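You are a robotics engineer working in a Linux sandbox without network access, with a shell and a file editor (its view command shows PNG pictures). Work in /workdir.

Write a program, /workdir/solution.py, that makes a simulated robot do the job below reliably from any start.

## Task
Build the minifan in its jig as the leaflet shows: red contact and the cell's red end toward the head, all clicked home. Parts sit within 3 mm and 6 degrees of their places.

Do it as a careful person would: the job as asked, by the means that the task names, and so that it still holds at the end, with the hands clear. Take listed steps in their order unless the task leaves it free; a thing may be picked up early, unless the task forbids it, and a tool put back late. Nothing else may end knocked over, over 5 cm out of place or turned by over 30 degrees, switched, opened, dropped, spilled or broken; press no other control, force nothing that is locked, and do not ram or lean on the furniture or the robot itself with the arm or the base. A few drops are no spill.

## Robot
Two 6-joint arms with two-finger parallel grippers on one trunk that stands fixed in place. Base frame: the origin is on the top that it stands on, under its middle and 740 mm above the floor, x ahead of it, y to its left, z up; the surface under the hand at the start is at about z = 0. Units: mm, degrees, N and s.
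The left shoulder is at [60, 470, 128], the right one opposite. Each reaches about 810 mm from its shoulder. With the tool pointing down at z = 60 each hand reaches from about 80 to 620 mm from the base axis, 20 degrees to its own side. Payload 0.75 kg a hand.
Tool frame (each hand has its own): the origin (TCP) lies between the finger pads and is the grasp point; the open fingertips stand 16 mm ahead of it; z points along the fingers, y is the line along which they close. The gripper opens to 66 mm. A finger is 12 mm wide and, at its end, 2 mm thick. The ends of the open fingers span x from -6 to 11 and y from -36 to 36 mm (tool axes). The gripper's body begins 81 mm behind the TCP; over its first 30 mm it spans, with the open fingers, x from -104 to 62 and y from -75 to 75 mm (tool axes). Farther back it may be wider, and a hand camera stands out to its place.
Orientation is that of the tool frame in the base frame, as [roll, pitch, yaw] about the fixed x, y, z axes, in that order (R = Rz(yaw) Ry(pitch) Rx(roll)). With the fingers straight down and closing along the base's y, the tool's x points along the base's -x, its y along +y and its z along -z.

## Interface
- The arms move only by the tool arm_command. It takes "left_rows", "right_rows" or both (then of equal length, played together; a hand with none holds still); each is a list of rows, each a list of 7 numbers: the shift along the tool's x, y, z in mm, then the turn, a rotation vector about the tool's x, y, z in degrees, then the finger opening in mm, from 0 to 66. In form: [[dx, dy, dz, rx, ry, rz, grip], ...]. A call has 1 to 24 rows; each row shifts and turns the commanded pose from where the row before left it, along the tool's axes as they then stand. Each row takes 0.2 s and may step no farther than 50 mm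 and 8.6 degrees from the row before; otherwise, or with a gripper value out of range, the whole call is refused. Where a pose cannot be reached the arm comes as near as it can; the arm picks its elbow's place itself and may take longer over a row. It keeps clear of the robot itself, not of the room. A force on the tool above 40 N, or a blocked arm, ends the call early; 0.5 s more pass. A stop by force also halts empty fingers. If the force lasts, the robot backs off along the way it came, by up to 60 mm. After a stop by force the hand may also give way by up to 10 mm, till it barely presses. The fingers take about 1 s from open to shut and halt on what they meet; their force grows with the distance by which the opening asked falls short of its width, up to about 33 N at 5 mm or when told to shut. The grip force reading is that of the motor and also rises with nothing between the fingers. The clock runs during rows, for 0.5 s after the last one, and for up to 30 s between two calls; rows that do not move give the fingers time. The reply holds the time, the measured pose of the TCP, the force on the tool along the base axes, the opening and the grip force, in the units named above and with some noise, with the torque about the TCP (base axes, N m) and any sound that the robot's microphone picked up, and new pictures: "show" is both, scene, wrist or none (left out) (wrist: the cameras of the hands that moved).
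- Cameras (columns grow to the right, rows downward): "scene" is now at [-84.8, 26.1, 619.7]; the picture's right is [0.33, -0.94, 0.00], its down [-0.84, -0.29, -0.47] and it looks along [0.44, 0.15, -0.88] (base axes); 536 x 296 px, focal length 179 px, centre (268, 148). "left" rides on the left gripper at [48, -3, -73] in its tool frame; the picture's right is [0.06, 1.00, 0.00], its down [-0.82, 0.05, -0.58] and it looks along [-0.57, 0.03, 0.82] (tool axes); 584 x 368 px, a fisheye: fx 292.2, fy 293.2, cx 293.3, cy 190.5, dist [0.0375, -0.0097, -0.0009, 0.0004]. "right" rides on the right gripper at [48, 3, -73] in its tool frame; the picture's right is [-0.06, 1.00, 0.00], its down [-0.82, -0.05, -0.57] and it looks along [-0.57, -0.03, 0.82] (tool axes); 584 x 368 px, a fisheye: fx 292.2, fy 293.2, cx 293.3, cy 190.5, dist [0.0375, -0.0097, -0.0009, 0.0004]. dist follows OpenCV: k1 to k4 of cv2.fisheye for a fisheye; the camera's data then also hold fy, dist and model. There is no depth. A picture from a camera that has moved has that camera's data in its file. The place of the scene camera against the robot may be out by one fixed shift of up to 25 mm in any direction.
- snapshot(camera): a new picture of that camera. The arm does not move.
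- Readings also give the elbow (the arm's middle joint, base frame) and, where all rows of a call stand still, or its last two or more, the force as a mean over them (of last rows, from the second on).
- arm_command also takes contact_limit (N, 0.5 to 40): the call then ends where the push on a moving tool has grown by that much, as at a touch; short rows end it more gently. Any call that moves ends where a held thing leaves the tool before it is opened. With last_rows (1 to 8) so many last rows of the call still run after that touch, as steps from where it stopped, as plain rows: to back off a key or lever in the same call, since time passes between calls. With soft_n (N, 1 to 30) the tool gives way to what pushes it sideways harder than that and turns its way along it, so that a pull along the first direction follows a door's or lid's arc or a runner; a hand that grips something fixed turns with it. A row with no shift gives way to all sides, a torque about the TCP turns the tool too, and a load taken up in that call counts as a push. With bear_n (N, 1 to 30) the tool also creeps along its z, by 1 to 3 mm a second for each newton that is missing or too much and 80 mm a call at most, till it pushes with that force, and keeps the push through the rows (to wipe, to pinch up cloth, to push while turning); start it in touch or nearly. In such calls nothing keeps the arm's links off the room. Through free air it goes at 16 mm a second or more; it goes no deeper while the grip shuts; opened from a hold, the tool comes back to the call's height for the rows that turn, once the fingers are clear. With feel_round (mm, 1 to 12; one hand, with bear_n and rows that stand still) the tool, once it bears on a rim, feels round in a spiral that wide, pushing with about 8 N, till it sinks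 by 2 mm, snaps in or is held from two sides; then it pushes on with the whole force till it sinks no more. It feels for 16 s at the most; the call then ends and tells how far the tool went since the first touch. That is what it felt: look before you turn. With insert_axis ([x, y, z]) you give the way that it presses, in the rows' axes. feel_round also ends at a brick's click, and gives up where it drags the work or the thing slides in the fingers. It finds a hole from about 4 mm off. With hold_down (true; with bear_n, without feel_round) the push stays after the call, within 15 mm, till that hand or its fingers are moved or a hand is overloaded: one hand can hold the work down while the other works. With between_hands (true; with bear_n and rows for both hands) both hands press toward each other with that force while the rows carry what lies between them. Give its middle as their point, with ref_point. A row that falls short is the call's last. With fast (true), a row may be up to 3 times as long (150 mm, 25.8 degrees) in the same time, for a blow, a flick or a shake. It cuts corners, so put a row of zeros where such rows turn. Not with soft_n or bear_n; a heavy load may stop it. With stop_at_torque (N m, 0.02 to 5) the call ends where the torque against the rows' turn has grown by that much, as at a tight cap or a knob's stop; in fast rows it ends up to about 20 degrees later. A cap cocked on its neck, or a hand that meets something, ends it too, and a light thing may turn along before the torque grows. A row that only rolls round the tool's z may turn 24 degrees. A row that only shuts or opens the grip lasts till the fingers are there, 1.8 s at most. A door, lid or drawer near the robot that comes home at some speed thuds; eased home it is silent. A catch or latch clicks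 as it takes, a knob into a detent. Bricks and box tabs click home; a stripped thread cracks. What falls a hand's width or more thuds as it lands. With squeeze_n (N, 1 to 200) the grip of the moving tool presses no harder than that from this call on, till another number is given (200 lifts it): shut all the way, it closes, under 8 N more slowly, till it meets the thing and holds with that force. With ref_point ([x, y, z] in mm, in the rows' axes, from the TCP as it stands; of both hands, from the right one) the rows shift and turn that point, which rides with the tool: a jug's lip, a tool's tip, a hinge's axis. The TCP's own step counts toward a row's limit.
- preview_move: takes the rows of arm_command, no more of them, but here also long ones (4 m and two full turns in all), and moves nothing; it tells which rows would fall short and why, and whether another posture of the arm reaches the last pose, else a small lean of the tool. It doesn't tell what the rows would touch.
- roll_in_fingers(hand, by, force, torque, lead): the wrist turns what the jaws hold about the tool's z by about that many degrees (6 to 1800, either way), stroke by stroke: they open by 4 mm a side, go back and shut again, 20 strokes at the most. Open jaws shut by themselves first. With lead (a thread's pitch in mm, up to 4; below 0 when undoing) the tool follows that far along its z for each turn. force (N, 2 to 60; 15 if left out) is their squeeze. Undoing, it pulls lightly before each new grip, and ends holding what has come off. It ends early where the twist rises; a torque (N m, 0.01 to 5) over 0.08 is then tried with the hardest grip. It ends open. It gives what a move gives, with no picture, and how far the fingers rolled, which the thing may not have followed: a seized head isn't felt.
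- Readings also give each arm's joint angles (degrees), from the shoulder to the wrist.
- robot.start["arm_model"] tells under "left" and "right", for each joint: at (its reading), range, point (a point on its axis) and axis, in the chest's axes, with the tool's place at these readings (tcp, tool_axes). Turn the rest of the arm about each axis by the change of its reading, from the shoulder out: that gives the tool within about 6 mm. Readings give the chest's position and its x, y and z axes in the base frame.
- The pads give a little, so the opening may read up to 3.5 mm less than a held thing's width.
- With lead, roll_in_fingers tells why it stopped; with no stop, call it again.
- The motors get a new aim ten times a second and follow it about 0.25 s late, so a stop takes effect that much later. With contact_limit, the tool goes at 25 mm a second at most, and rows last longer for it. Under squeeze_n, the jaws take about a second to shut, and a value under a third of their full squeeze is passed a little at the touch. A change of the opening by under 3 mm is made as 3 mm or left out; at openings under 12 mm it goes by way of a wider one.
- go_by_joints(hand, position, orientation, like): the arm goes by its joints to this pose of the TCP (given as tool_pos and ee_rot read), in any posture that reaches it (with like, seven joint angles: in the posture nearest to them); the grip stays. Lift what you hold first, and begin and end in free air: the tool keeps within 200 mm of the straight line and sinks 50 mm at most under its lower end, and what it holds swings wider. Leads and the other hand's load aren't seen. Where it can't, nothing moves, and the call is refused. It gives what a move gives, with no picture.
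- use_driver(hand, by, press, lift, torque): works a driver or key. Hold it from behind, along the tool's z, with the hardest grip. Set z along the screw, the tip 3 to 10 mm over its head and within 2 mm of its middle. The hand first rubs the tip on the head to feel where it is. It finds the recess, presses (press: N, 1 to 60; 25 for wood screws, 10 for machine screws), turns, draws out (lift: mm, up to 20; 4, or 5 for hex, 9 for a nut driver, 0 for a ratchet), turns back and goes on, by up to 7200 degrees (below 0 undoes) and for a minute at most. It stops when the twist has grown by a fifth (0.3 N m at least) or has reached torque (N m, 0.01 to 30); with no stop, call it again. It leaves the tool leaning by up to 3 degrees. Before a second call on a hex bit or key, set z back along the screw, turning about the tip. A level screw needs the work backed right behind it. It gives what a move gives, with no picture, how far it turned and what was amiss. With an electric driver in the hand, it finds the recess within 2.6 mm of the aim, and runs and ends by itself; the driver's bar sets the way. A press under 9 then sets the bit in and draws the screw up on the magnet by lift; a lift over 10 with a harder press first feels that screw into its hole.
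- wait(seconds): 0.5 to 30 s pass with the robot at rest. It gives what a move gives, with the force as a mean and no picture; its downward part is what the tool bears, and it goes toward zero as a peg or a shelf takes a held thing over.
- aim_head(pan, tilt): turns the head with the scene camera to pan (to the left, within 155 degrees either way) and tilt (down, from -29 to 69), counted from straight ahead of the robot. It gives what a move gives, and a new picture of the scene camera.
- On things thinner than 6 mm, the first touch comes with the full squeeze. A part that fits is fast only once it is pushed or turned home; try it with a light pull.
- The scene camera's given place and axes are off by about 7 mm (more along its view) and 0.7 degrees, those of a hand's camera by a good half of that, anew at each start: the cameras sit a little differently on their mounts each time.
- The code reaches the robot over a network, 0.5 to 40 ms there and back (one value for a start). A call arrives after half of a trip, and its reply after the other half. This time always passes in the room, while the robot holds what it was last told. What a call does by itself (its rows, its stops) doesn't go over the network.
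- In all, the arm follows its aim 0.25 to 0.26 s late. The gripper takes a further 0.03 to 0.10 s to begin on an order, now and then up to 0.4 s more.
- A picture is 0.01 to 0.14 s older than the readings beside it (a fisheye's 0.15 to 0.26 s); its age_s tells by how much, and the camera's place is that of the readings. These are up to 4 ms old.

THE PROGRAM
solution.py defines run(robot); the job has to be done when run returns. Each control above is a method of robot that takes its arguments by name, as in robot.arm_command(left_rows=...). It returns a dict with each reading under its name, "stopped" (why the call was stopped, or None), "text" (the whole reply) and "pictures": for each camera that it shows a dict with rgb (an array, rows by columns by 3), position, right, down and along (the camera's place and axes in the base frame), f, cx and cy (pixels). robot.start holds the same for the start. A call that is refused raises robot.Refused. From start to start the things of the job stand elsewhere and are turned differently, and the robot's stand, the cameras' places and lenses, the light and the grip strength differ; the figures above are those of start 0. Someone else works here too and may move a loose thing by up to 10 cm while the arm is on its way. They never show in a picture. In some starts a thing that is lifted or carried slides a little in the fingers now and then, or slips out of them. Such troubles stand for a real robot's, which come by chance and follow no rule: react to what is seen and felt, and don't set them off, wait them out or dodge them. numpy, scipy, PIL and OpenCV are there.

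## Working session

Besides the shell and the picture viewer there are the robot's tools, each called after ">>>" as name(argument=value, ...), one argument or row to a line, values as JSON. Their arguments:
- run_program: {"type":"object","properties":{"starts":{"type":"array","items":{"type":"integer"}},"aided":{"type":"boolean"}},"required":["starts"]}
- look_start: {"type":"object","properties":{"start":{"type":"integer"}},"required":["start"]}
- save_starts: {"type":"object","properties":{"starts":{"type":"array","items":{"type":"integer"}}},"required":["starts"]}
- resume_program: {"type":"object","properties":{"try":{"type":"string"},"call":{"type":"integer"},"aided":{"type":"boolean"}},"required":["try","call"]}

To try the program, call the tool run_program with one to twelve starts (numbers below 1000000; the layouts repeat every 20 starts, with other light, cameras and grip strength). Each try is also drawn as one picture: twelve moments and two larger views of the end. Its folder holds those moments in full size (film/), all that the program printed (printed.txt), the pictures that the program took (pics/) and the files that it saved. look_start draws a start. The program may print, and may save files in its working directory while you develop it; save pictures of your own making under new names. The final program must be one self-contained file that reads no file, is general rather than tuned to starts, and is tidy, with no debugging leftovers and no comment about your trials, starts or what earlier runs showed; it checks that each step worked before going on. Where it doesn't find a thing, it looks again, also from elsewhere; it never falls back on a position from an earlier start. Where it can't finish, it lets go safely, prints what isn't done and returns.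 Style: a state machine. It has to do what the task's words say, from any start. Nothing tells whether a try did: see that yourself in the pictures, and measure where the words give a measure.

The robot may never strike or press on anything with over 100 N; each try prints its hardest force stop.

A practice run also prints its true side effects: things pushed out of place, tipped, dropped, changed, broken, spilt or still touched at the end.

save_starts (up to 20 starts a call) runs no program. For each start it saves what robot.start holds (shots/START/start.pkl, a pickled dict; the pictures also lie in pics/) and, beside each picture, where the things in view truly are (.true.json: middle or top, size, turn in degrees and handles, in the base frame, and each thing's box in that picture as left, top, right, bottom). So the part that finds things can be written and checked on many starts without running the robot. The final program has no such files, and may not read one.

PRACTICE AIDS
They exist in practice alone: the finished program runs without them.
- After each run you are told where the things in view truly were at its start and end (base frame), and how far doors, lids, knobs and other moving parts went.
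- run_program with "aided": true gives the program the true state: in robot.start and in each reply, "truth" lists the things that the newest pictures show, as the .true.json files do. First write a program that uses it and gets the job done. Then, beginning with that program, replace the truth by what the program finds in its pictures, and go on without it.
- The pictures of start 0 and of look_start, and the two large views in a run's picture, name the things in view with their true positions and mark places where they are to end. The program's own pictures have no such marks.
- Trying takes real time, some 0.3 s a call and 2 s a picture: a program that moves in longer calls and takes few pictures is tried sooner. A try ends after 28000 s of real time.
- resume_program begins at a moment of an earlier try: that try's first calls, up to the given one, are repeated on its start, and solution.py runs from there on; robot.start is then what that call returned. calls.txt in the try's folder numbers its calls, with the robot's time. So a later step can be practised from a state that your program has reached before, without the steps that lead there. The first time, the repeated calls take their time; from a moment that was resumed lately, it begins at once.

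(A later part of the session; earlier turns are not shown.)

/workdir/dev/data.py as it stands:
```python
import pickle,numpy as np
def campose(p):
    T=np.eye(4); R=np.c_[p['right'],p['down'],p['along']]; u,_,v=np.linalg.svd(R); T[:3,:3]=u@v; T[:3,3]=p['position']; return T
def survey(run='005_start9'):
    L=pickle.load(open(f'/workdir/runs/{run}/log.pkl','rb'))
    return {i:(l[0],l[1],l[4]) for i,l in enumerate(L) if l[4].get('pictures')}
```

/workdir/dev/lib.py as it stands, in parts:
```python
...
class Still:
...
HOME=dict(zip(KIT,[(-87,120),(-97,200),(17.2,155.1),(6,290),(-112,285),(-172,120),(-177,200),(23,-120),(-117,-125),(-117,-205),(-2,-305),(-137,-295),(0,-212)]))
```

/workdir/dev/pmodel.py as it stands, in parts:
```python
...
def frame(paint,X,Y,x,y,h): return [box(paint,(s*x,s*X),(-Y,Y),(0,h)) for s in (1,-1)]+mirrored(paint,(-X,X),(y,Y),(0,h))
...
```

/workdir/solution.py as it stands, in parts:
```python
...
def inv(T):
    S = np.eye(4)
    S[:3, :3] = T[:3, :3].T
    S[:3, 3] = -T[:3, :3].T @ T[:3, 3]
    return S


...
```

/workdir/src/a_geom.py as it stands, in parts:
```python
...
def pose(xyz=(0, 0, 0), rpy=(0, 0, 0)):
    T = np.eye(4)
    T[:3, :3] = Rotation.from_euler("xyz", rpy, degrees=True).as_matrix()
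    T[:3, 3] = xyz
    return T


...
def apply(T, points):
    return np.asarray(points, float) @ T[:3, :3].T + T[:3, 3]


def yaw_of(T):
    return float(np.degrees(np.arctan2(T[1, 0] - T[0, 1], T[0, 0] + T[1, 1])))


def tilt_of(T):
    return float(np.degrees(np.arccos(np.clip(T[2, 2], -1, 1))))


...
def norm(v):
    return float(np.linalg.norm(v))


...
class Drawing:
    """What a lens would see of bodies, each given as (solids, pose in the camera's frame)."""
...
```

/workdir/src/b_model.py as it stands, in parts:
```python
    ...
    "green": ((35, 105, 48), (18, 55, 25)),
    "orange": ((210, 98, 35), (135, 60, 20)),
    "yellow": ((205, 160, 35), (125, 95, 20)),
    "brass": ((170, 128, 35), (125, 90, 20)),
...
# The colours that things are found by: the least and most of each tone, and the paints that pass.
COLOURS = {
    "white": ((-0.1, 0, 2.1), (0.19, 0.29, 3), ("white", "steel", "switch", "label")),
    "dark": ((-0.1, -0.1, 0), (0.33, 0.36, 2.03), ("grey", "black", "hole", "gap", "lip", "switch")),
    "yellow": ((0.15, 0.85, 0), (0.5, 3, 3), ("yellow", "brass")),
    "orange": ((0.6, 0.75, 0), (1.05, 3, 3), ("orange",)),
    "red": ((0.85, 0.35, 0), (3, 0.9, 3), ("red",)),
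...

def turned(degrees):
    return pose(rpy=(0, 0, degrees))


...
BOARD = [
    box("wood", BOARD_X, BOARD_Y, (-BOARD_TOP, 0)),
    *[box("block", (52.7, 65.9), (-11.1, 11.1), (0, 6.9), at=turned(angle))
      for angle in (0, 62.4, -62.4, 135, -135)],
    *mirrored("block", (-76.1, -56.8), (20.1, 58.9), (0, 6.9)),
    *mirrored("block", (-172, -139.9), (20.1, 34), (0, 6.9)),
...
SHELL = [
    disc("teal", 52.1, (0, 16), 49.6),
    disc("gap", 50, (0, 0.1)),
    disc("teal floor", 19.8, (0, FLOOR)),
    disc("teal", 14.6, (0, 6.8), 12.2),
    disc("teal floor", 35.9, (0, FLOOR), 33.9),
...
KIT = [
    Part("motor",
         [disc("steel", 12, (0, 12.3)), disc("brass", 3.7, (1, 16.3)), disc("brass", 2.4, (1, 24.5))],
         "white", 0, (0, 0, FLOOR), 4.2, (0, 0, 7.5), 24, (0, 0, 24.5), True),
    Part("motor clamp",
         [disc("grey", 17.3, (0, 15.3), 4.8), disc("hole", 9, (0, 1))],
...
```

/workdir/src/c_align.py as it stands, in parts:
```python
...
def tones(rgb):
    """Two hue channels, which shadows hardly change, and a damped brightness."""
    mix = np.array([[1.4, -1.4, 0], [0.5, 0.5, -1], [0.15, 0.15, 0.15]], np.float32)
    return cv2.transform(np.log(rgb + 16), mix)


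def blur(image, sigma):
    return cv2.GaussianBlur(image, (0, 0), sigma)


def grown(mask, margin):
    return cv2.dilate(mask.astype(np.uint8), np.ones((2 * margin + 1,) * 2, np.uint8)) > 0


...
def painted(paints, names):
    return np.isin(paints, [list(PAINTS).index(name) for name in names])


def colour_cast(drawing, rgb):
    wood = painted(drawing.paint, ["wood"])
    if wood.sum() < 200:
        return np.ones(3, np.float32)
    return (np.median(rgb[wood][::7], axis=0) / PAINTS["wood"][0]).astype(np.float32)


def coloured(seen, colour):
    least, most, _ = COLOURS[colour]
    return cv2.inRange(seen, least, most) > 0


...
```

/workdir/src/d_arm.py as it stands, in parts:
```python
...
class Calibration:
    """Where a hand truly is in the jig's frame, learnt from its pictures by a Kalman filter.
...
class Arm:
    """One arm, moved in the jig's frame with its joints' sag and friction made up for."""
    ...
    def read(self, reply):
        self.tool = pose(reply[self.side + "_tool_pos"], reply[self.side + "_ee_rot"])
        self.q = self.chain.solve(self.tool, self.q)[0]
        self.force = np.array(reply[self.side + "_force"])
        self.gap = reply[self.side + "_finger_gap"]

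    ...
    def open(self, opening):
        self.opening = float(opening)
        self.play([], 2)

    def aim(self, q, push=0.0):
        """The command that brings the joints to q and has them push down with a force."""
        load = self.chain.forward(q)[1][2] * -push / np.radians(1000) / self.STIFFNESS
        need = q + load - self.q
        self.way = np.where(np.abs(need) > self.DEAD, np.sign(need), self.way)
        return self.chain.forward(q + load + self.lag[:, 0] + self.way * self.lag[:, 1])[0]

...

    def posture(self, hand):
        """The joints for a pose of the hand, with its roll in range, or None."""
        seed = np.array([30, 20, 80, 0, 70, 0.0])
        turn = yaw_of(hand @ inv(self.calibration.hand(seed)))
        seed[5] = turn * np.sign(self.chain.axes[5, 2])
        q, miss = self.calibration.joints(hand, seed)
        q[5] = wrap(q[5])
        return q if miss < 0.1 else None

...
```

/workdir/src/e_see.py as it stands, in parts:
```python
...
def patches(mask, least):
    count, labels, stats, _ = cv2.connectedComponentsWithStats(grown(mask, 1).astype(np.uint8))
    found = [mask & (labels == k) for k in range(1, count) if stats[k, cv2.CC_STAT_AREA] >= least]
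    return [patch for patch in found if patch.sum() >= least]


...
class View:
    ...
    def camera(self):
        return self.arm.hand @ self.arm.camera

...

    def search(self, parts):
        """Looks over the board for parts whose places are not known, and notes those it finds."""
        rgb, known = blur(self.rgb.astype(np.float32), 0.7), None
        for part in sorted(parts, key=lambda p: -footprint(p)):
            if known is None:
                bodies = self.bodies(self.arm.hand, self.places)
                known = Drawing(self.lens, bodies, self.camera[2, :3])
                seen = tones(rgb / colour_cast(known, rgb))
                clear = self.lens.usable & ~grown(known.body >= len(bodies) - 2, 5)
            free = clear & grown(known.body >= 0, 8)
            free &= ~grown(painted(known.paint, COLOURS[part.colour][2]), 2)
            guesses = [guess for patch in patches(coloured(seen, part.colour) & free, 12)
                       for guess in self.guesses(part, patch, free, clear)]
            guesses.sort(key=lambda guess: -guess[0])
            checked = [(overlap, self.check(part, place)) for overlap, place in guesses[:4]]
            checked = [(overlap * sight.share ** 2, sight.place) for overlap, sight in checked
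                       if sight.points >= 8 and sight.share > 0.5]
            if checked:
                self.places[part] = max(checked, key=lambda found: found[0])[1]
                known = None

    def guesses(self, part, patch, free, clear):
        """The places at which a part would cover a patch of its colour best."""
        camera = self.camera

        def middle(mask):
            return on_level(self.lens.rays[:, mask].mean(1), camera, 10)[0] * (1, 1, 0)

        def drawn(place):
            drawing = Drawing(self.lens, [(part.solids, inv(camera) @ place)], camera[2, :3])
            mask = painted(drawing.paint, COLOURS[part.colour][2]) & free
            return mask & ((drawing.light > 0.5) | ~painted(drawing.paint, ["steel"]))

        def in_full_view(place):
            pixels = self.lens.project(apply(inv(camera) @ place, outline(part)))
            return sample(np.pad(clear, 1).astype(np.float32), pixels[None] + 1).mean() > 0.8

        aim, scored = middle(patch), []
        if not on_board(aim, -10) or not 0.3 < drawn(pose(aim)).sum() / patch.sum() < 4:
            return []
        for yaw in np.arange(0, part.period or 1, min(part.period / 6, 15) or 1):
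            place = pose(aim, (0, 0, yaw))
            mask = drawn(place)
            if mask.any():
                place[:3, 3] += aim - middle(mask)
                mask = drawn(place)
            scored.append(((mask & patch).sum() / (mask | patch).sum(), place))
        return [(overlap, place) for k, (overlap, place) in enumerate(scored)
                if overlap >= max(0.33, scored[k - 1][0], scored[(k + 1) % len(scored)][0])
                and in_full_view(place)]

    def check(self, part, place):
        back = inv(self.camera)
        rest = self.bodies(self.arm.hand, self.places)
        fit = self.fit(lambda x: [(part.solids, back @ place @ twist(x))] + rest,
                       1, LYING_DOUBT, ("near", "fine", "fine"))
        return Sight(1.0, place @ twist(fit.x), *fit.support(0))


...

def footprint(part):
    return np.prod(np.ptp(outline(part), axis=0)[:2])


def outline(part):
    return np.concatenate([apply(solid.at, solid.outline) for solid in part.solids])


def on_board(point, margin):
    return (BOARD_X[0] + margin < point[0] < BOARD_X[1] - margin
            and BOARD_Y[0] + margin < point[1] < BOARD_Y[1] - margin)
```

```bash
cd /workdir; python3 - <<'EOF'
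s=open('src/e_see.py').read()
a=s.index('    def search('); b=s.index('    def guesses')
s=s[:a]+'''    def search(self, parts):
        """Looks over the board for parts whose places are not known, and notes those it finds."""
        rgb, known = blur(self.rgb.astype(np.float32), 0.7), None
        for colour, (_, _, paints) in COLOURS.items():
            wanted = [part for part in parts if part.colour == colour]
            if not wanted:
                continue
            if known is None:
                bodies = self.bodies(self.arm.hand, self.places)
                known = Drawing(self.lens, bodies, self.camera[2, :3])
                seen = tones(rgb / colour_cast(known, rgb))
                clear = self.lens.usable & ~grown(known.body >= len(bodies) - 2, 5)
            free = clear & grown(known.body >= 0, 8) & ~grown(painted(known.paint, paints), 2)
            found = [self.identify(wanted, patch, free, clear)
                     for patch in patches(coloured(seen, colour) & free, 12)]
            for _, part, place in sorted(filter(None, found), key=lambda match: match[0]):
                self.places[part], known = place, None

    def identify(self, parts, patch, free, clear):
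        """The score, part and place that explain a patch of colour best, or None."""
        guesses = [(overlap, part, place) for part in parts
                   for overlap, place in self.guesses(part, patch, free, clear)]
        matches = []
        for overlap, part, place in sorted(guesses, key=lambda guess: -guess[0])[:5]:
            sight = self.check(part, place)
            if sight.points >= 8 and sight.share > 0.5:
                matches.append((overlap * sight.share ** 2, part, sight.place))
        return max(matches, key=lambda match: match[0], default=None)

'''+s[b:]
s=s.replace('''        if not on_board(aim, -10) or not 0.3 < drawn(pose(aim)).sum() / patch.sum() < 4:
            return []
''','''        if not on_board(aim, -10) or norm(aim[:2] - camera[:2, 3]) > camera[2, 3]:
            return []
        if not 0.3 < drawn(pose(aim)).sum() / patch.sum() < 4:
            return []
''')
s=s.replace('''def footprint(part):
    return np.prod(np.ptp(outline(part), axis=0)[:2])


''','')
open('src/e_see.py','w').write(s)
s=open('src/b_model.py').read()
a=s.index('COLOURS = {'); b=s.index('def turned')
L=s[a:b].strip().split('\n')
order=['"blue"','"green"','"white"','"yellow"','"teal"','"orange"','"red"','"dark"']
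s=s[:a]+'\n'.join([L[0]]+[next(l for l in L if l.strip().startswith(o)) for o in order]+['}'])+'\n\n\n'+s[b:]
open('src/b_model.py','w').write(s)
EOF
cat > src/f_plan.py <<'EOF'


# ---------------------------------------------------------------- choosing grasps

FINGERTIP = np.array([3.25, 0, 16])
LEANS = (10, 15, 20, 25, 30)


def leaning(point, azimuth, lean):
    """The hand with its fingertips at a point, leaning so that the camera looks down on them."""
    return pose(point, (180, -lean, azimuth)) @ pose(-FINGERTIP)


def raised(T, height):
    return pose((0, 0, height)) @ T


def strain(arm, hand):
    """How near a pose takes an arm to its limits; infinite if it is too near for fine work."""
    q = arm.posture(hand)
    if q is None or q[2] < 30 or abs(q[5]) > 168 or abs(q[3]) > 80 or not 25 < q[4] < 120:
        return np.inf
    return max(70 - q[2], 0) / 10 + max(abs(q[5]) - 145, 0) / 10 + abs(q[3]) / 40


def finger_points(gap):
    """Points all over the ends of both fingers and the underside of the gripper's body."""
    points = [(x, y, -81) for x in (-104, -50, 0, 62) for y in (-75, 0, 75)]
    for back in (0, 3, 6, 10, 15, 22, 30, 40):
        for x in np.linspace(-1.5 - 0.39 * back, 8 + 0.2 * back, 3):
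            for y in (gap / 2, gap / 2 + 2 + 0.41 * back):
                points += [(x, y, 16 - back), (x, -y, 16 - back)]
    return np.array(points)


def distance(points, bodies):
    """About how far the nearest of some points is from bodies, each given as (solids, pose)."""
    least = np.inf
    for solids, T in bodies:
        for solid in solids:
            local = apply(inv(T @ solid.at), points)
            gaps = (local @ solid.normals.T - solid.offsets).max(1)
            if solid.radius:
                gaps = np.maximum(gaps, np.hypot(local[:, 0], local[:, 1]) - solid.radius)
            for x, y, radius in solid.bores:
                gaps = np.maximum(gaps, radius - np.hypot(local[:, 0] - x, local[:, 1] - y))
            least = min(least, gaps.min())
    return least


@dataclass
class Plan:
    """Which hand takes a part, how it holds it, and where it takes it."""

    cost: float
    arm: Arm
    grasp: np.ndarray
    goal: np.ndarray


def plans(arm, part, place, goals, obstacles):
    """All ways for an arm to take a part from a place to one of some goals."""
    found = []
    for azimuth in range(0, 360, 15 if part.any_side else 180):
        for lean in LEANS:
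            grasp = leaning(part.grip, azimuth, lean)
            if grasp[:2, 0] @ (place[:2, :2].T @ arm.outward(place)) < -0.3:
                continue
            cost = abs(lean - 15) / 10 + strain(arm, place @ grasp)
            if cost == np.inf:
                continue
            room = distance(apply(place @ grasp, finger_points(part.width + 10)), obstacles)
            cost += 2 * max(3 - room, 0)
            found += [Plan(cost + strain(arm, goal @ grasp), arm, grasp, goal) for goal in goals]
    return [plan for plan in found if plan.cost < np.inf]


def seats(part):
    """The poses in which a part is home: more than one if it looks the same when turned."""
    return [pose(part.seat, (0, 0, yaw)) for yaw in np.arange(0, 360, max(part.period, 72) if part.period else 360)]
EOF
python3 - <<'EOF'
s=open('/workdir/src/d_arm.py').read()
s=s.replace('''    def posture(self, hand):''','''    def outward(self, place):
        """The level direction from the shoulder to a place in the jig's frame."""
        way = place[:2, 3] - apply(inv(self.calibration.jig), self.chain.points[1])[:2]
        return way / norm(way)

    def posture(self, hand):''')
s=s.replace('''        seed = np.array([30, 20, 80, 0, 70, 0.0])
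''','''        seed = np.array([40, 20, 80, 0, 70, 0.0])
''')
open('/workdir/src/d_arm.py','w').write(s)
s=open('/workdir/dev/lib.py').read()
s=s.replace('[a-e]_*','[a-f]_*')
open('/workdir/dev/lib.py','w').write(s)
EOF
cd dev; cat > t9.py <<'EOF'
from lib import *
st=pickle.load(open('../shots/0/start.pkl','rb'))
arms=[Arm(Still(st),s) for s in ('left','right')]
for Y in (75,25):
    for a in arms: a.calibration=Calibration(a.chain,pose((447,Y,21)))
    for p in KIT:
        t=time.time(); place=pose((*HOME[p],0))
        ob=[(BOARD[1:],np.eye(4)),(SHELL,np.eye(4))]+[(o.solids,pose((*HOME[o],0))) for o in KIT if o is not p]
        out=f'{Y} {p.name:14s}'
        for a in arms:
            P=plans(a,p,place,seats(p),ob)
            if P:
                b=min(P,key=lambda x:x.cost); out+=f' {a.side} c={b.cost:.1f} az={np.degrees(np.arctan2(b.grasp[1,0],b.grasp[0,0])):.0f} lean={180-tilt_of(b.grasp):.0f} yaw={yaw_of(b.goal):.0f} {a.posture(place@b.grasp).round(0)} {a.posture(b.goal@b.grasp).round(0)}'
        print(out,'%.1f'%(time.time()-t))
EOF
export OMP_NUM_THREADS=1 OPENBLAS_NUM_THREADS=1; python3 t9.py
```

```text
75 motor          left c=0.5 az=-15 lean=15 yaw=0 [  47.   10.  116.  -12.   42. -140.] [  49.   35.   75.  -10.   58. -142.] 1.0
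75 motor clamp    left c=0.7 az=-75 lean=15 yaw=0 [ 27.   3. 126.  17.  42. 120.] [ 42.  35.  75.  10.  58. 143.] 1.0
75 rotor          left c=0.6 az=-75 lean=15 yaw=0 [ 25.  22.  97.  15.  52. 122.] [ 42.  34.  73.   9.  61. 144.] 2.0
75 grille         left c=0.7 az=-75 lean=15 yaw=0 [  7.  12. 108.  17.  55. 103.] [ 42.  33.  72.   9.  63. 144.] 2.0
75 centre cap     left c=0.7 az=-75 lean=15 yaw=0 [ 12.  -4. 135.  20.  43. 103.] [ 42.  33.  72.   9.  63. 144.] 1.0
75 circuit board  left c=0.8 az=-0 lean=15 yaw=0 [  60.    4.  124.  -19.   45. -107.] [  57.   29.   85.  -15.   59. -117.] 0.1
75 button         left c=0.7 az=-15 lean=15 yaw=0 [  50.   -9.  141.  -14.   37. -135.] [  55.   26.   87.  -12.   55. -134.] 1.0
75 switch cover   right c=6.3 az=0 lean=30 yaw=0 [  55.   40.   70.  -30.   55. -111.] [  69.   57.   37.  -29.   76. -106.] 0.1
75 red contact    left c=2.8 az=-0 lean=15 yaw=0 [  68.   49.   50.  -14.   76. -109.] [  59.   27.   88.  -15.   58. -114.] right c=5.5 az=0 lean=20 yaw=0 [  65.   28.   88.  -22.   57. -104.] [  68.   59.   30.  -19.   83. -111.] 0.1
75 black contact  right c=3.4 az=-0 lean=15 yaw=0 [  58.   17.  105.  -16.   51. -112.] [  73.   51.   44.  -15.   81. -105.] 0.1
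75 cell           right c=5.2 az=-0 lean=15 yaw=0 [  36.   18.  104.  -12.   47. -136.] [  70.   56.   36.  -14.   83. -110.] 0.1
75 strap eye      right c=3.2 az=-0 lean=15 yaw=0 [  51.    5.  123.  -17.   44. -117.] [  74.   50.   46.  -15.   80. -104.] 0.1
75 battery lid    right c=4.0 az=-0 lean=15 yaw=0 [  45.   28.   86.  -13.   55. -128.] [  70.   55.   37.  -14.   83. -109.] 0.1
25 motor          left c=1.4 az=-75 lean=20 yaw=0 [ 42.  14. 111.  17.  39. 135.] [ 45.  39.  68.  12.  55. 145.] right c=7.0 az=75 lean=30 yaw=0 [ 62.  54.  43.   8.  53. 164.] [ 47.  42.  67.  19.  46. 142.] 1.0
25 motor clamp    left c=1.5 az=-75 lean=20 yaw=0 [ 32.   6. 124.  23.  37. 121.] [ 45.  39.  68.  12.  55. 145.] 1.0
25 rotor          left c=1.7 az=-75 lean=20 yaw=0 [ 29.  24.  94.  19.  48. 123.] [ 45.  38.  67.  12.  58. 146.] 2.3
25 grille         left c=1.9 az=-75 lean=20 yaw=0 [ 12.  13. 108.  23.  52. 104.] [ 45.  37.  65.  11.  60. 146.] 2.3
25 centre cap     left c=2.0 az=-75 lean=20 yaw=0 [ 19.  -2. 135.  27.  39. 104.] [ 45.  37.  65.  11.  60. 146.] 1.1
25 circuit board  left c=0.8 az=-0 lean=15 yaw=0 [  64.   11.  115.  -18.   49. -104.] [  60.   37.   70.  -14.   65. -115.] 0.1
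25 button         left c=0.7 az=-15 lean=15 yaw=0 [  56.   -2.  133.  -16.   39. -127.] [  59.   34.   74.  -12.   61. -132.] 0.9
25 switch cover   right c=2.6 az=-0 lean=15 yaw=0 [  47.   37.   71.  -12.   62. -128.] [  62.   48.   50.  -14.   75. -115.] 0.1
25 red contact    right c=2.2 az=-0 lean=15 yaw=0 [  60.   21.   98.  -16.   54. -111.] [  64.   45.   56.  -14.   73. -112.] 0.1
25 black contact  right c=1.1 az=-0 lean=15 yaw=0 [  54.   11.  115.  -17.   47. -116.] [  71.   39.   67.  -15.   70. -104.] 0.1
25 cell           right c=2.5 az=-0 lean=15 yaw=0 [  30.   14.  110.  -11.   43. -143.] [  68.   42.   62.  -15.   71. -108.] 0.1
25 strap eye      right c=0.9 az=-0 lean=15 yaw=0 [  45.   -1.  131.  -16.   41. -124.] [  72.   38.   69.  -15.   69. -103.] 0.1
25 battery lid    right c=1.4 az=-0 lean=15 yaw=0 [  41.   23.   96.  -13.   51. -132.] [  68.   41.   63.  -15.   71. -108.] 0.1
```

```bash
cd /workdir && ls && wc -l src/*.py dev/*.py
```

```text
dev
pics
runs
shots
solution.py
src
start0
  214 src/a_geom.py
  194 src/b_model.py
  151 src/c_align.py
  222 src/d_arm.py
  196 src/e_see.py
   80 src/f_plan.py
   35 dev/base0.py
   44 dev/bundle.py
    6 dev/data.py
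   47 dev/exp_ramp.py
   60 dev/exp_ramp2.py
   30 dev/kin.py
   36 dev/lib.py
   13 dev/plot.py
   62 dev/pmodel.py
   12 dev/sheet.py
   13 dev/t1.py
    8 dev/t2.py
   14 dev/t3.py
   30 dev/t4.py
   22 dev/t5.py
   20 dev/t6.py
   16 dev/t7.py
   21 dev/t8.py
   14 dev/t9.py
   20 dev/tri.py
 1580 total
```

```bash
cd /workdir && cat src/a_geom.py src/b_model.py
```

```text
from dataclasses import dataclass

import cv2
import numpy as np
from scipy.spatial import ConvexHull
from scipy.spatial.transform import Rotation


class Stopped(Exception):
    """A move ended early or could not be made."""


# ---------------------------------------------------------------- poses

def pose(xyz=(0, 0, 0), rpy=(0, 0, 0)):
    T = np.eye(4)
    T[:3, :3] = Rotation.from_euler("xyz", rpy, degrees=True).as_matrix()
    T[:3, 3] = xyz
    return T


def inv(T):
    S = np.eye(4)
    S[:3, :3] = T[:3, :3].T
    S[:3, 3] = -T[:3, :3].T @ T[:3, 3]
    return S


def twist(v):
    """The pose of a shift v[:3] (mm) and a rotation vector v[3:] (degrees)."""
    T = np.eye(4)
    T[:3, :3] = Rotation.from_rotvec(v[3:], degrees=True).as_matrix()
    T[:3, 3] = v[:3]
    return T


def untwist(T):
    return np.r_[T[:3, 3], Rotation.from_matrix(T[:3, :3]).as_rotvec(degrees=True)]


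def difference(goal, T):
    """The shift and turn from T to goal, along the axes that both are given in."""
    turn = Rotation.from_matrix(goal[:3, :3] @ T[:3, :3].T)
    return np.r_[goal[:3, 3] - T[:3, 3], turn.as_rotvec(degrees=True)]


def apply(T, points):
    return np.asarray(points, float) @ T[:3, :3].T + T[:3, 3]


def yaw_of(T):
    return float(np.degrees(np.arctan2(T[1, 0] - T[0, 1], T[0, 0] + T[1, 1])))


def tilt_of(T):
    return float(np.degrees(np.arccos(np.clip(T[2, 2], -1, 1))))


def wrap(angle, period=360.0):
    return (angle + period / 2) % period - period / 2


def norm(v):
    return float(np.linalg.norm(v))


# ---------------------------------------------------------------- solids

class Solid:
    """A convex solid (cut by planes and maybe a cylinder about its z) with round bores."""

    def __init__(self, paint, normals, offsets, outline, radius=None, bores=(), at=None):
        self.paint = list(PAINTS).index(paint)
        self.normals = np.asarray(normals, float)
        self.offsets = np.asarray(offsets, float)
        self.outline = np.asarray(outline, float)
        self.radius = radius
        self.bores = bores
        self.at = np.eye(4) if at is None else at


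def hull(paint, points, bores=(), at=None):
    points = np.asarray(points, float)
    planes = np.unique(ConvexHull(points).equations.round(5), axis=0)
    first, second = np.triu_indices(len(points), 1)
    shares = np.linspace(0, 1, 2 + int(np.ptp(points, axis=0).max() / 25))[:, None, None]
    outline = (points[first] * shares + points[second] * (1 - shares)).reshape(-1, 3)
    return Solid(paint, planes[:, :3], -planes[:, 3], np.unique(outline, axis=0), None, bores, at)


def box(paint, xs, ys, zs, bores=(), at=None):
    return hull(paint, [(x, y, z) for x in xs for y in ys for z in zs], bores, at)


def disc(paint, radius, zs, bore=0, at=None):
    turn = np.radians(np.arange(0, 360, 20))
    outline = [(1.02 * radius * np.cos(a), 1.02 * radius * np.sin(a), z) for a in turn for z in zs]
    bores = [(0, 0, bore)] if bore else ()
    return Solid(paint, [(0, 0, -1), (0, 0, 1)], [-zs[0], zs[1]], outline, radius, bores, at)


def cylinder_hits(eye, rays, radius):
    """Inverse distances at which rays enter and leave a cylinder about z (0 where they miss)."""
    a = float(eye[0] ** 2 + eye[1] ** 2 - radius ** 2) or 1e-6
    b = float(eye[0]) * rays[0] + float(eye[1]) * rays[1]
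    square = b * b - a * (rays[0] ** 2 + rays[1] ** 2)
    root = np.sqrt(np.maximum(square, 0))
    leave = (-b - root) / a
    if a < 0:
        return np.full_like(b, 1e3), leave
    return np.where(square > 0, (root - b) / a, 0), leave


def cast(solid, eye, rays):
    """Inverse distance and surface normal where rays (3 x n) from eye meet the solid."""
    gaps = solid.offsets - solid.normals @ eye
    gaps[np.abs(gaps) < 1e-4] = 1e-4
    front = gaps < 0
    hits = (solid.normals / gaps[:, None]).astype(np.float32) @ rays
    enter = np.full(rays.shape[1], 1e3, np.float32)
    face = np.zeros(rays.shape[1], np.int8)
    for k in np.flatnonzero(front):
        later = hits[k] < enter
        np.copyto(enter, hits[k], where=later)
        face[later] = k
    leave = hits[~front].max(axis=0, initial=1e-6)
    if solid.radius:
        wall, back = cylinder_hits(eye, rays, solid.radius)
        face[wall < enter] = -1
        enter, leave = np.minimum(enter, wall), np.maximum(leave, back)
    for k, (x, y, radius) in enumerate(solid.bores):
        wall, back = cylinder_hits(eye - (x, y, 0), rays, radius)
        inside = (wall > enter) & (back < enter)
        enter = np.where(inside, back, enter)
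        face[inside] = -2 - k
    enter[(enter <= leave) | (enter > 1)] = 0
    return enter, face


# ---------------------------------------------------------------- camera

def camera_pose(picture):
    T = pose(picture["position"])
    axes = np.c_[picture["right"], picture["down"], picture["along"]]
    T[:3, :3] = Rotation.from_matrix(axes).as_matrix()
    return T


class Lens:
    """The fisheye of a hand camera, for pictures shrunk by a whole factor."""

    def __init__(self, picture, shrink=1):
        self.shrink = shrink
        self.height, self.width = (n // shrink for n in picture["rgb"].shape[:2])
        self.focal = np.array([picture["f"], picture["fy"]]) / shrink
        self.centre = (np.array([picture["cx"], picture["cy"]]) + 0.5) / shrink - 0.5
        self.series = np.r_[np.asarray(picture["dist"])[::-1], 1.0]
        grid = np.stack(np.meshgrid(np.arange(self.width), np.arange(self.height)), -1)
        self.rays = np.moveaxis(self.ray(grid), -1, 0).astype(np.float32).copy()
        self.usable = self.rays[2] > np.cos(np.radians(58))

    def ray(self, pixels):
        xy = (pixels - self.centre) / self.focal
        bent = np.maximum(np.linalg.norm(xy, axis=-1, keepdims=True), 1e-9)
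        angle = bent
        for _ in range(6):
            angle = bent / np.polyval(self.series, angle ** 2)
        return np.concatenate([xy * np.sin(angle) / bent, np.cos(angle)], -1)

    def project(self, points):
        across = np.maximum(np.hypot(points[..., :1], points[..., 1:2]), 1e-9)
        angle = np.arctan2(across, points[..., 2:])
        bent = angle * np.polyval(self.series, np.minimum(angle, 1.5) ** 2)
        return points[..., :2] * (bent / across) * self.focal + self.centre


class Drawing:
    """What a lens would see of bodies, each given as (solids, pose in the camera's frame)."""

    def __init__(self, lens, bodies, up):
        shape = (lens.height, lens.width)
        self.near = np.zeros(shape, np.float32)
        self.body = np.full(shape, -1, np.int16)
        self.paint = np.zeros(shape, np.int16)
        self.light = np.zeros(shape, np.float32)
        for index, (solids, T) in enumerate(bodies):
            for solid in solids:
                self.add(lens, solid, T @ solid.at, index, up)

    def add(self, lens, solid, T, index, up):
        outline = apply(T, solid.outline)
        outline = outline[outline[:, 2] > 0]
        if not len(outline):
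            return
        pixels = lens.project(outline)
        x0, y0 = np.maximum(pixels.min(0) - 2, 0).astype(int)
        x1, y1 = np.minimum(pixels.max(0) + 4, (lens.width, lens.height)).astype(int)
        if x1 <= x0 or y1 <= y0:
            return
        area = np.s_[y0:y1, x0:x1]
        rays = T[:3, :3].T.astype(np.float32) @ lens.rays[:, y0:y1, x0:x1].reshape(3, -1)
        near, face = cast(solid, inv(T)[:3, 3], rays)
        near, face = near.reshape(y1 - y0, -1), face.reshape(y1 - y0, -1)
        shown = near > self.near[area]
        facing = np.maximum(solid.normals @ T[:3, :3].T @ up, 0)
        light = np.r_[facing, np.zeros(len(solid.bores) + 1)].astype(np.float32)[face]
        if solid.radius and abs(T[:3, 2] @ up) < 0.7:
            spots = inv(T)[:2, 3:] + rays[:2] / np.maximum(near.ravel(), 1e-6)
            rounded = np.clip((up @ T[:3, :2]) @ spots / solid.radius, 0, 1).reshape(near.shape)
            light = np.where(face == -1, rounded, light)
        np.copyto(self.near[area], near, where=shown)
        np.copyto(self.body[area], index, where=shown)
        np.copyto(self.paint[area], solid.paint, where=shown)
        np.copyto(self.light[area], light, where=shown, casting="unsafe")


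# ---------------------------------------------------------------- the kit, the jig and the hand
# The jig's frame has its origin on the board under the middle of the fan's head, with x from
# the handle to the head. A part's frame has its origin under its middle and the jig's axes.

PAINTS = {
    "table": ((115, 140, 110), (115, 140, 110)),
    "wood": ((195, 155, 100), (125, 95, 60)),
    "label": ((205, 190, 150), (205, 190, 150)),
    "block": ((150, 98, 58), (85, 55, 32)),
    "teal": ((55, 160, 140), (22, 88, 76)),
    "teal floor": ((45, 128, 112), (22, 88, 76)),
    "gap": ((100, 88, 52), (100, 88, 52)),
    "white": ((200, 195, 182), (130, 124, 112)),
    "lip": ((75, 62, 45), (75, 62, 45)),
    "grey": ((62, 60, 58), (36, 30, 25)),
    "black": ((52, 52, 50), (26, 24, 20)),
    "hole": ((35, 25, 15), (35, 25, 15)),
    "red": ((195, 48, 42), (115, 28, 22)),
    "blue": ((55, 92, 160), (32, 52, 98)),
    "green": ((35, 105, 48), (18, 55, 25)),
    "orange": ((210, 98, 35), (135, 60, 20)),
    "yellow": ((205, 160, 35), (125, 95, 20)),
    "brass": ((170, 128, 35), (125, 90, 20)),
    "steel": ((165, 160, 152), (125, 100, 68)),
    "switch": ((125, 120, 112), (26, 24, 20)),
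    "tin": ((135, 110, 75), (115, 90, 55)),
    "finger": ((40, 38, 34), (36, 34, 30)),
    "knuckle": ((40, 38, 34), (36, 34, 30)),
}

# The colours that things are found by: the least and most of each tone, and the paints that pass.
COLOURS = {
    "blue": ((-0.6, -3, 0), (0.05, -0.2, 3), ("blue", "teal", "teal floor")),
    "green": ((-3, 0.05, 0), (-0.12, 0.55, 2.17), ("green", "teal", "teal floor")),
    "white": ((-0.1, 0, 2.1), (0.19, 0.29, 3), ("white", "steel", "switch", "label")),
    "yellow": ((0.15, 0.85, 0), (0.5, 3, 3), ("yellow", "brass")),
    "teal": ((-3, -1, 0), (-0.6, 0.03, 3), ("teal", "teal floor")),
    "orange": ((0.6, 0.75, 0), (1.05, 3, 3), ("orange",)),
    "red": ((0.85, 0.35, 0), (3, 0.9, 3), ("red",)),
    "dark": ((-0.1, -0.1, 0), (0.33, 0.36, 2.03), ("grey", "black", "hole", "gap", "lip", "switch")),
}


def turned(degrees):
    return pose(rpy=(0, 0, degrees))


def mirrored(paint, xs, ys, zs):
    return [box(paint, xs, side * np.array(ys), zs) for side in (1, -1)]


def spokes(paint, half_width, zs):
    return [box(paint, (18, 50), (-half_width, half_width), zs, at=turned(angle))
            for angle in range(0, 360, 18)]


def holder(x, y):
    """The slotted block that a contact stands in."""
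    sides = [((s * 2.6, s * 7.4), (-18.4, 18.4)) for s in (1, -1)]
    ends = [((-7.4, 7.4), (s * 14, s * 18.4)) for s in (1, -1)]
    return [box("block", xs, ys, (0, 5.8), at=pose((x, y, 0))) for xs, ys in sides + ends]


def slot(x, way):
    """The walls round a contact's slot; way points toward the cell."""
    def span(*offsets):
        return [x + way * offset for offset in offsets]
    return [box("teal", span(-4.7, -2.2), (-19, 19), (0, 9.4)),
            *mirrored("teal", span(-4.7, 7.3), (13.2, 19), (0, 9.4)),
            *mirrored("teal", span(2.2, 7.3), (9.3, 19), (0, 9.4)),
            *mirrored("hole", span(-2.2, 2.2), (9.3, 13.2), (0, FLOOR + 0.1))]


def contact(paint):
    return [box(paint, (-1.8, 1.8), (-12.8, 12.8), (0, 16.9)),
            box("tin", (-2, 2), (-5.1, 5.1), (3, 14.5))]


def finger(side):
    blade = [(-1.5, 0, 16), (8, 0, 16), (-1.5, 2, 16), (8, 2, 16),
             (-21.5, 5.8, -36), (18.8, 5.8, -36), (-21.5, 8, -36), (18.8, 23.5, -36)]
    section = [(19, -33), (27, -41), (28.5, -50), (25, -60), (-30, -60), (-21, -36)]
    knuckle = [(x, y, z) for x, z in section for y in (6.5, 80)]
    return [hull(paint, np.array(points) * (1, side, 1))
            for paint, points in (("finger", blade), ("knuckle", knuckle))]


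FINGERS = {side: finger(side) for side in (1, -1)}

BOARD_X, BOARD_Y, BOARD_TOP = (-226.7, 83), (-370, 370), 21
FLOOR = 2.6

BOARD = [
    box("wood", BOARD_X, BOARD_Y, (-BOARD_TOP, 0)),
    *[box("block", (52.7, 65.9), (-11.1, 11.1), (0, 6.9), at=turned(angle))
      for angle in (0, 62.4, -62.4, 135, -135)],
    *mirrored("block", (-76.1, -56.8), (20.1, 58.9), (0, 6.9)),
    *mirrored("block", (-172, -139.9), (20.1, 34), (0, 6.9)),
    box("label", (-222, -202), (208, 360), (0, 0.2)),
    *holder(-117, -125), *holder(-117, -205),
    *[box("block", (-27.9, 23.9), (y - 2.8, y + 2.8), (0, 4.8)) for y in (-315.3, -294.7)],
]
SHELL = [
    disc("teal", 52.1, (0, 16), 49.6),
    disc("gap", 50, (0, 0.1)),
    disc("teal floor", 19.8, (0, FLOOR)),
    disc("teal", 14.6, (0, 6.8), 12.2),
    disc("teal floor", 35.9, (0, FLOOR), 33.9),
    *spokes("teal floor", 1.3, (0, FLOOR)),
    box("teal floor", (-177.4, -47), (-20, 20), (0, FLOOR), [(0, 0, 51)]),
    *mirrored("teal", (-177.4, -47.5), (17.9, 20.1), (0, 9.5)),
    *mirrored("teal", (-177.4, -175.7), (4.7, 19), (0, 9.5)),
    *slot(-159.45, 1), *slot(-89.7, -1),
    disc("teal", 2, (0, 11.8), at=pose((-169.7, 0, 0))),
    *[disc(paint, radius, (0, height), at=pose((-60.5, y, 0))) for y in (9.5, -9.5)
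      for paint, radius, height in (("teal", 1.7, 9.6), ("teal floor", 3.2, 5.1))],
    box("teal floor", (-80, -77), (-8, 8), (0, 5.1)),
    box("red", (-106.3, -103.5), (-6.3, 6.3), (0, FLOOR + 0.1)),
    box("red", (-111.2, -98.6), (-1.4, 1.4), (0, FLOOR + 0.1)),
    box("black", (-147.3, -144.5), (-6.3, 6.3), (0, FLOOR + 0.1)),
]
BLADE = [(x, side * y, z) for x, y in ((10, 4.3), (25, 9.5), (36, 11.5), (41.5, 8.5), (44, 0.5))
         for side in (1, -1) for z in (-0.6, 0.6)]
LYING = pose((0, 0, 9.1), (0, 90, 0))


@dataclass(eq=False)
class Part:
    """A part of the kit: how it looks, where it belongs and how it is handled."""

    name: str
    solids: list
    colour: str        # the colour that it is found by
    period: float      # the turn after which it looks the same, 0 if it is round
    seat: tuple        # its place in the finished fan
    mouth: float       # how far above its seat it first meets the fan
    grip: tuple        # where the middle of the fingertips goes
    width: float       # its width between the fingers
    top: tuple         # where it is pressed
    any_side: bool = False    # whether the fingers may close along any line, not only along y


KIT = [
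    Part("motor",
         [disc("steel", 12, (0, 12.3)), disc("brass", 3.7, (1, 16.3)), disc("brass", 2.4, (1, 24.5))],
         "white", 0, (0, 0, FLOOR), 4.2, (0, 0, 7.5), 24, (0, 0, 24.5), True),
    Part("motor clamp",
         [disc("grey", 17.3, (0, 15.3), 4.8), disc("hole", 9, (0, 1))],
         "dark", 0, (0, 0, FLOOR), 4.2, (0, 0, 6), 34.6, (0, 10, 15.3), True),
    Part("rotor",
         [disc("yellow", 12.6, (0, 14.6)),
          *[hull("yellow", BLADE, at=turned(angle) @ pose((0, 0, 4.5), (20, 0, 0)))
            for angle in range(-90, 270, 72)]],
         "yellow", 72, (0, 0, 19.5), 7.6, (0, 0, 9.5), 25.2, (0, 0, 14.6), True),
    Part("grille",
         [disc("white", 52.1, (3.9, 27.5), 49.5), disc("lip", 49.3, (0, 3.9), 47.3),
          disc("white", 19.2, (25.2, 27.5)), disc("white", 36, (25.2, 27.5), 33.8),
          disc("white", 12.9, (25.2, 36.7)), *spokes("white", 1.4, (25.2, 27.5))],
         "white", 18, (0, 0, 12.1), 3.9, (0, 0, 31), 25.8, (0, 0, 36.7), True),
    Part("centre cap",
         [disc("teal", 15.7, (0, 11.2))],
         "teal", 0, (0, 0, 39.6), 9.2, (0, 0, 4.5), 31.4, (0, 0, 11.2), True),
    Part("circuit board",
         [box("green", (-11.8, 11.8), (-14, 14), (0, 2.1), [(7.5, 9.4, 2.1), (7.5, -9.4, 2.1)]),
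          box("switch", (-6, 6), (-6, 6), (1, 10.1)), disc("black", 2.4, (1, 14.6)),
          box("steel", (-11.8, -8), (-3.6, 3.6), (1, 4.4))],
         "green", 360, (-68, 0, 5.1), 4.5, (0, 0, 5.5), 12, (0, 0, 14.6)),
    Part("button",
         [disc("orange", 6.5, (0, 11.5))],
         "orange", 0, (-68, 0, 15.5), 4.2, (0, 0, 5), 13, (0, 0, 11.5), True),
    Part("switch cover",
         [box("white", (-15.2, 15.2), (-20, 20), (4.3, 19.9)), disc("hole", 7.1, (5, 20)),
          box("lip", (-13.2, 13.2), (-17.7, 17.7), (0, 5))],
         "white", 180, (-68, 0, 5.2), 4.6, (0, 0, 10), 40, (0, 13, 19.9)),
    Part("red contact", contact("red"),
         "red", 180, (-89.7, 0, FLOOR), 6.8, (0, 0, 11), 25.6, (0, 0, 16.9)),
    Part("black contact", contact("black"),
         "dark", 180, (-159.45, 0, FLOOR), 6.8, (0, 0, 11), 25.6, (0, 0, 16.9)),
    Part("cell",
         [disc("blue", 9.1, (-32.4, 21.3), at=LYING), disc("red", 9.1, (21.3, 32.4), at=LYING),
          disc("tin", 7, (-32.5, 0), at=LYING)],
         "blue", 360, (-124.55, 0, FLOOR), 16.9, (0, 0, 8.5), 18.2, (0, 0, 18.2)),
    Part("strap eye",
         [box("orange", (4.6, 15.4), (-7.1, 7.1), (0, 13.1), [(10, 0, 2.2)]),
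          disc("orange", 8.2, (1.1, 6.7), 4.1, at=pose((-7.5, 0, 0))),
          box("orange", (-1.5, 5.6), (-4.2, 4.2), (1.1, 6.7))],
         "orange", 360, (-179.7, 0, FLOOR), 9.2, (10, 0, 9.5), 14.2, (10, 0, 13.1)),
    Part("battery lid",
         [box("white", (-47.1, 47.1), (-20, 20), (4.4, 20.1)),
          box("lip", (-45.1, 45.1), (-17.7, 17.7), (0, 5))],
         "white", 180, (-130.5, 0, 5.1), 15.6, (0, 0, 10), 40, (0, 0, 20.1)),
]
```

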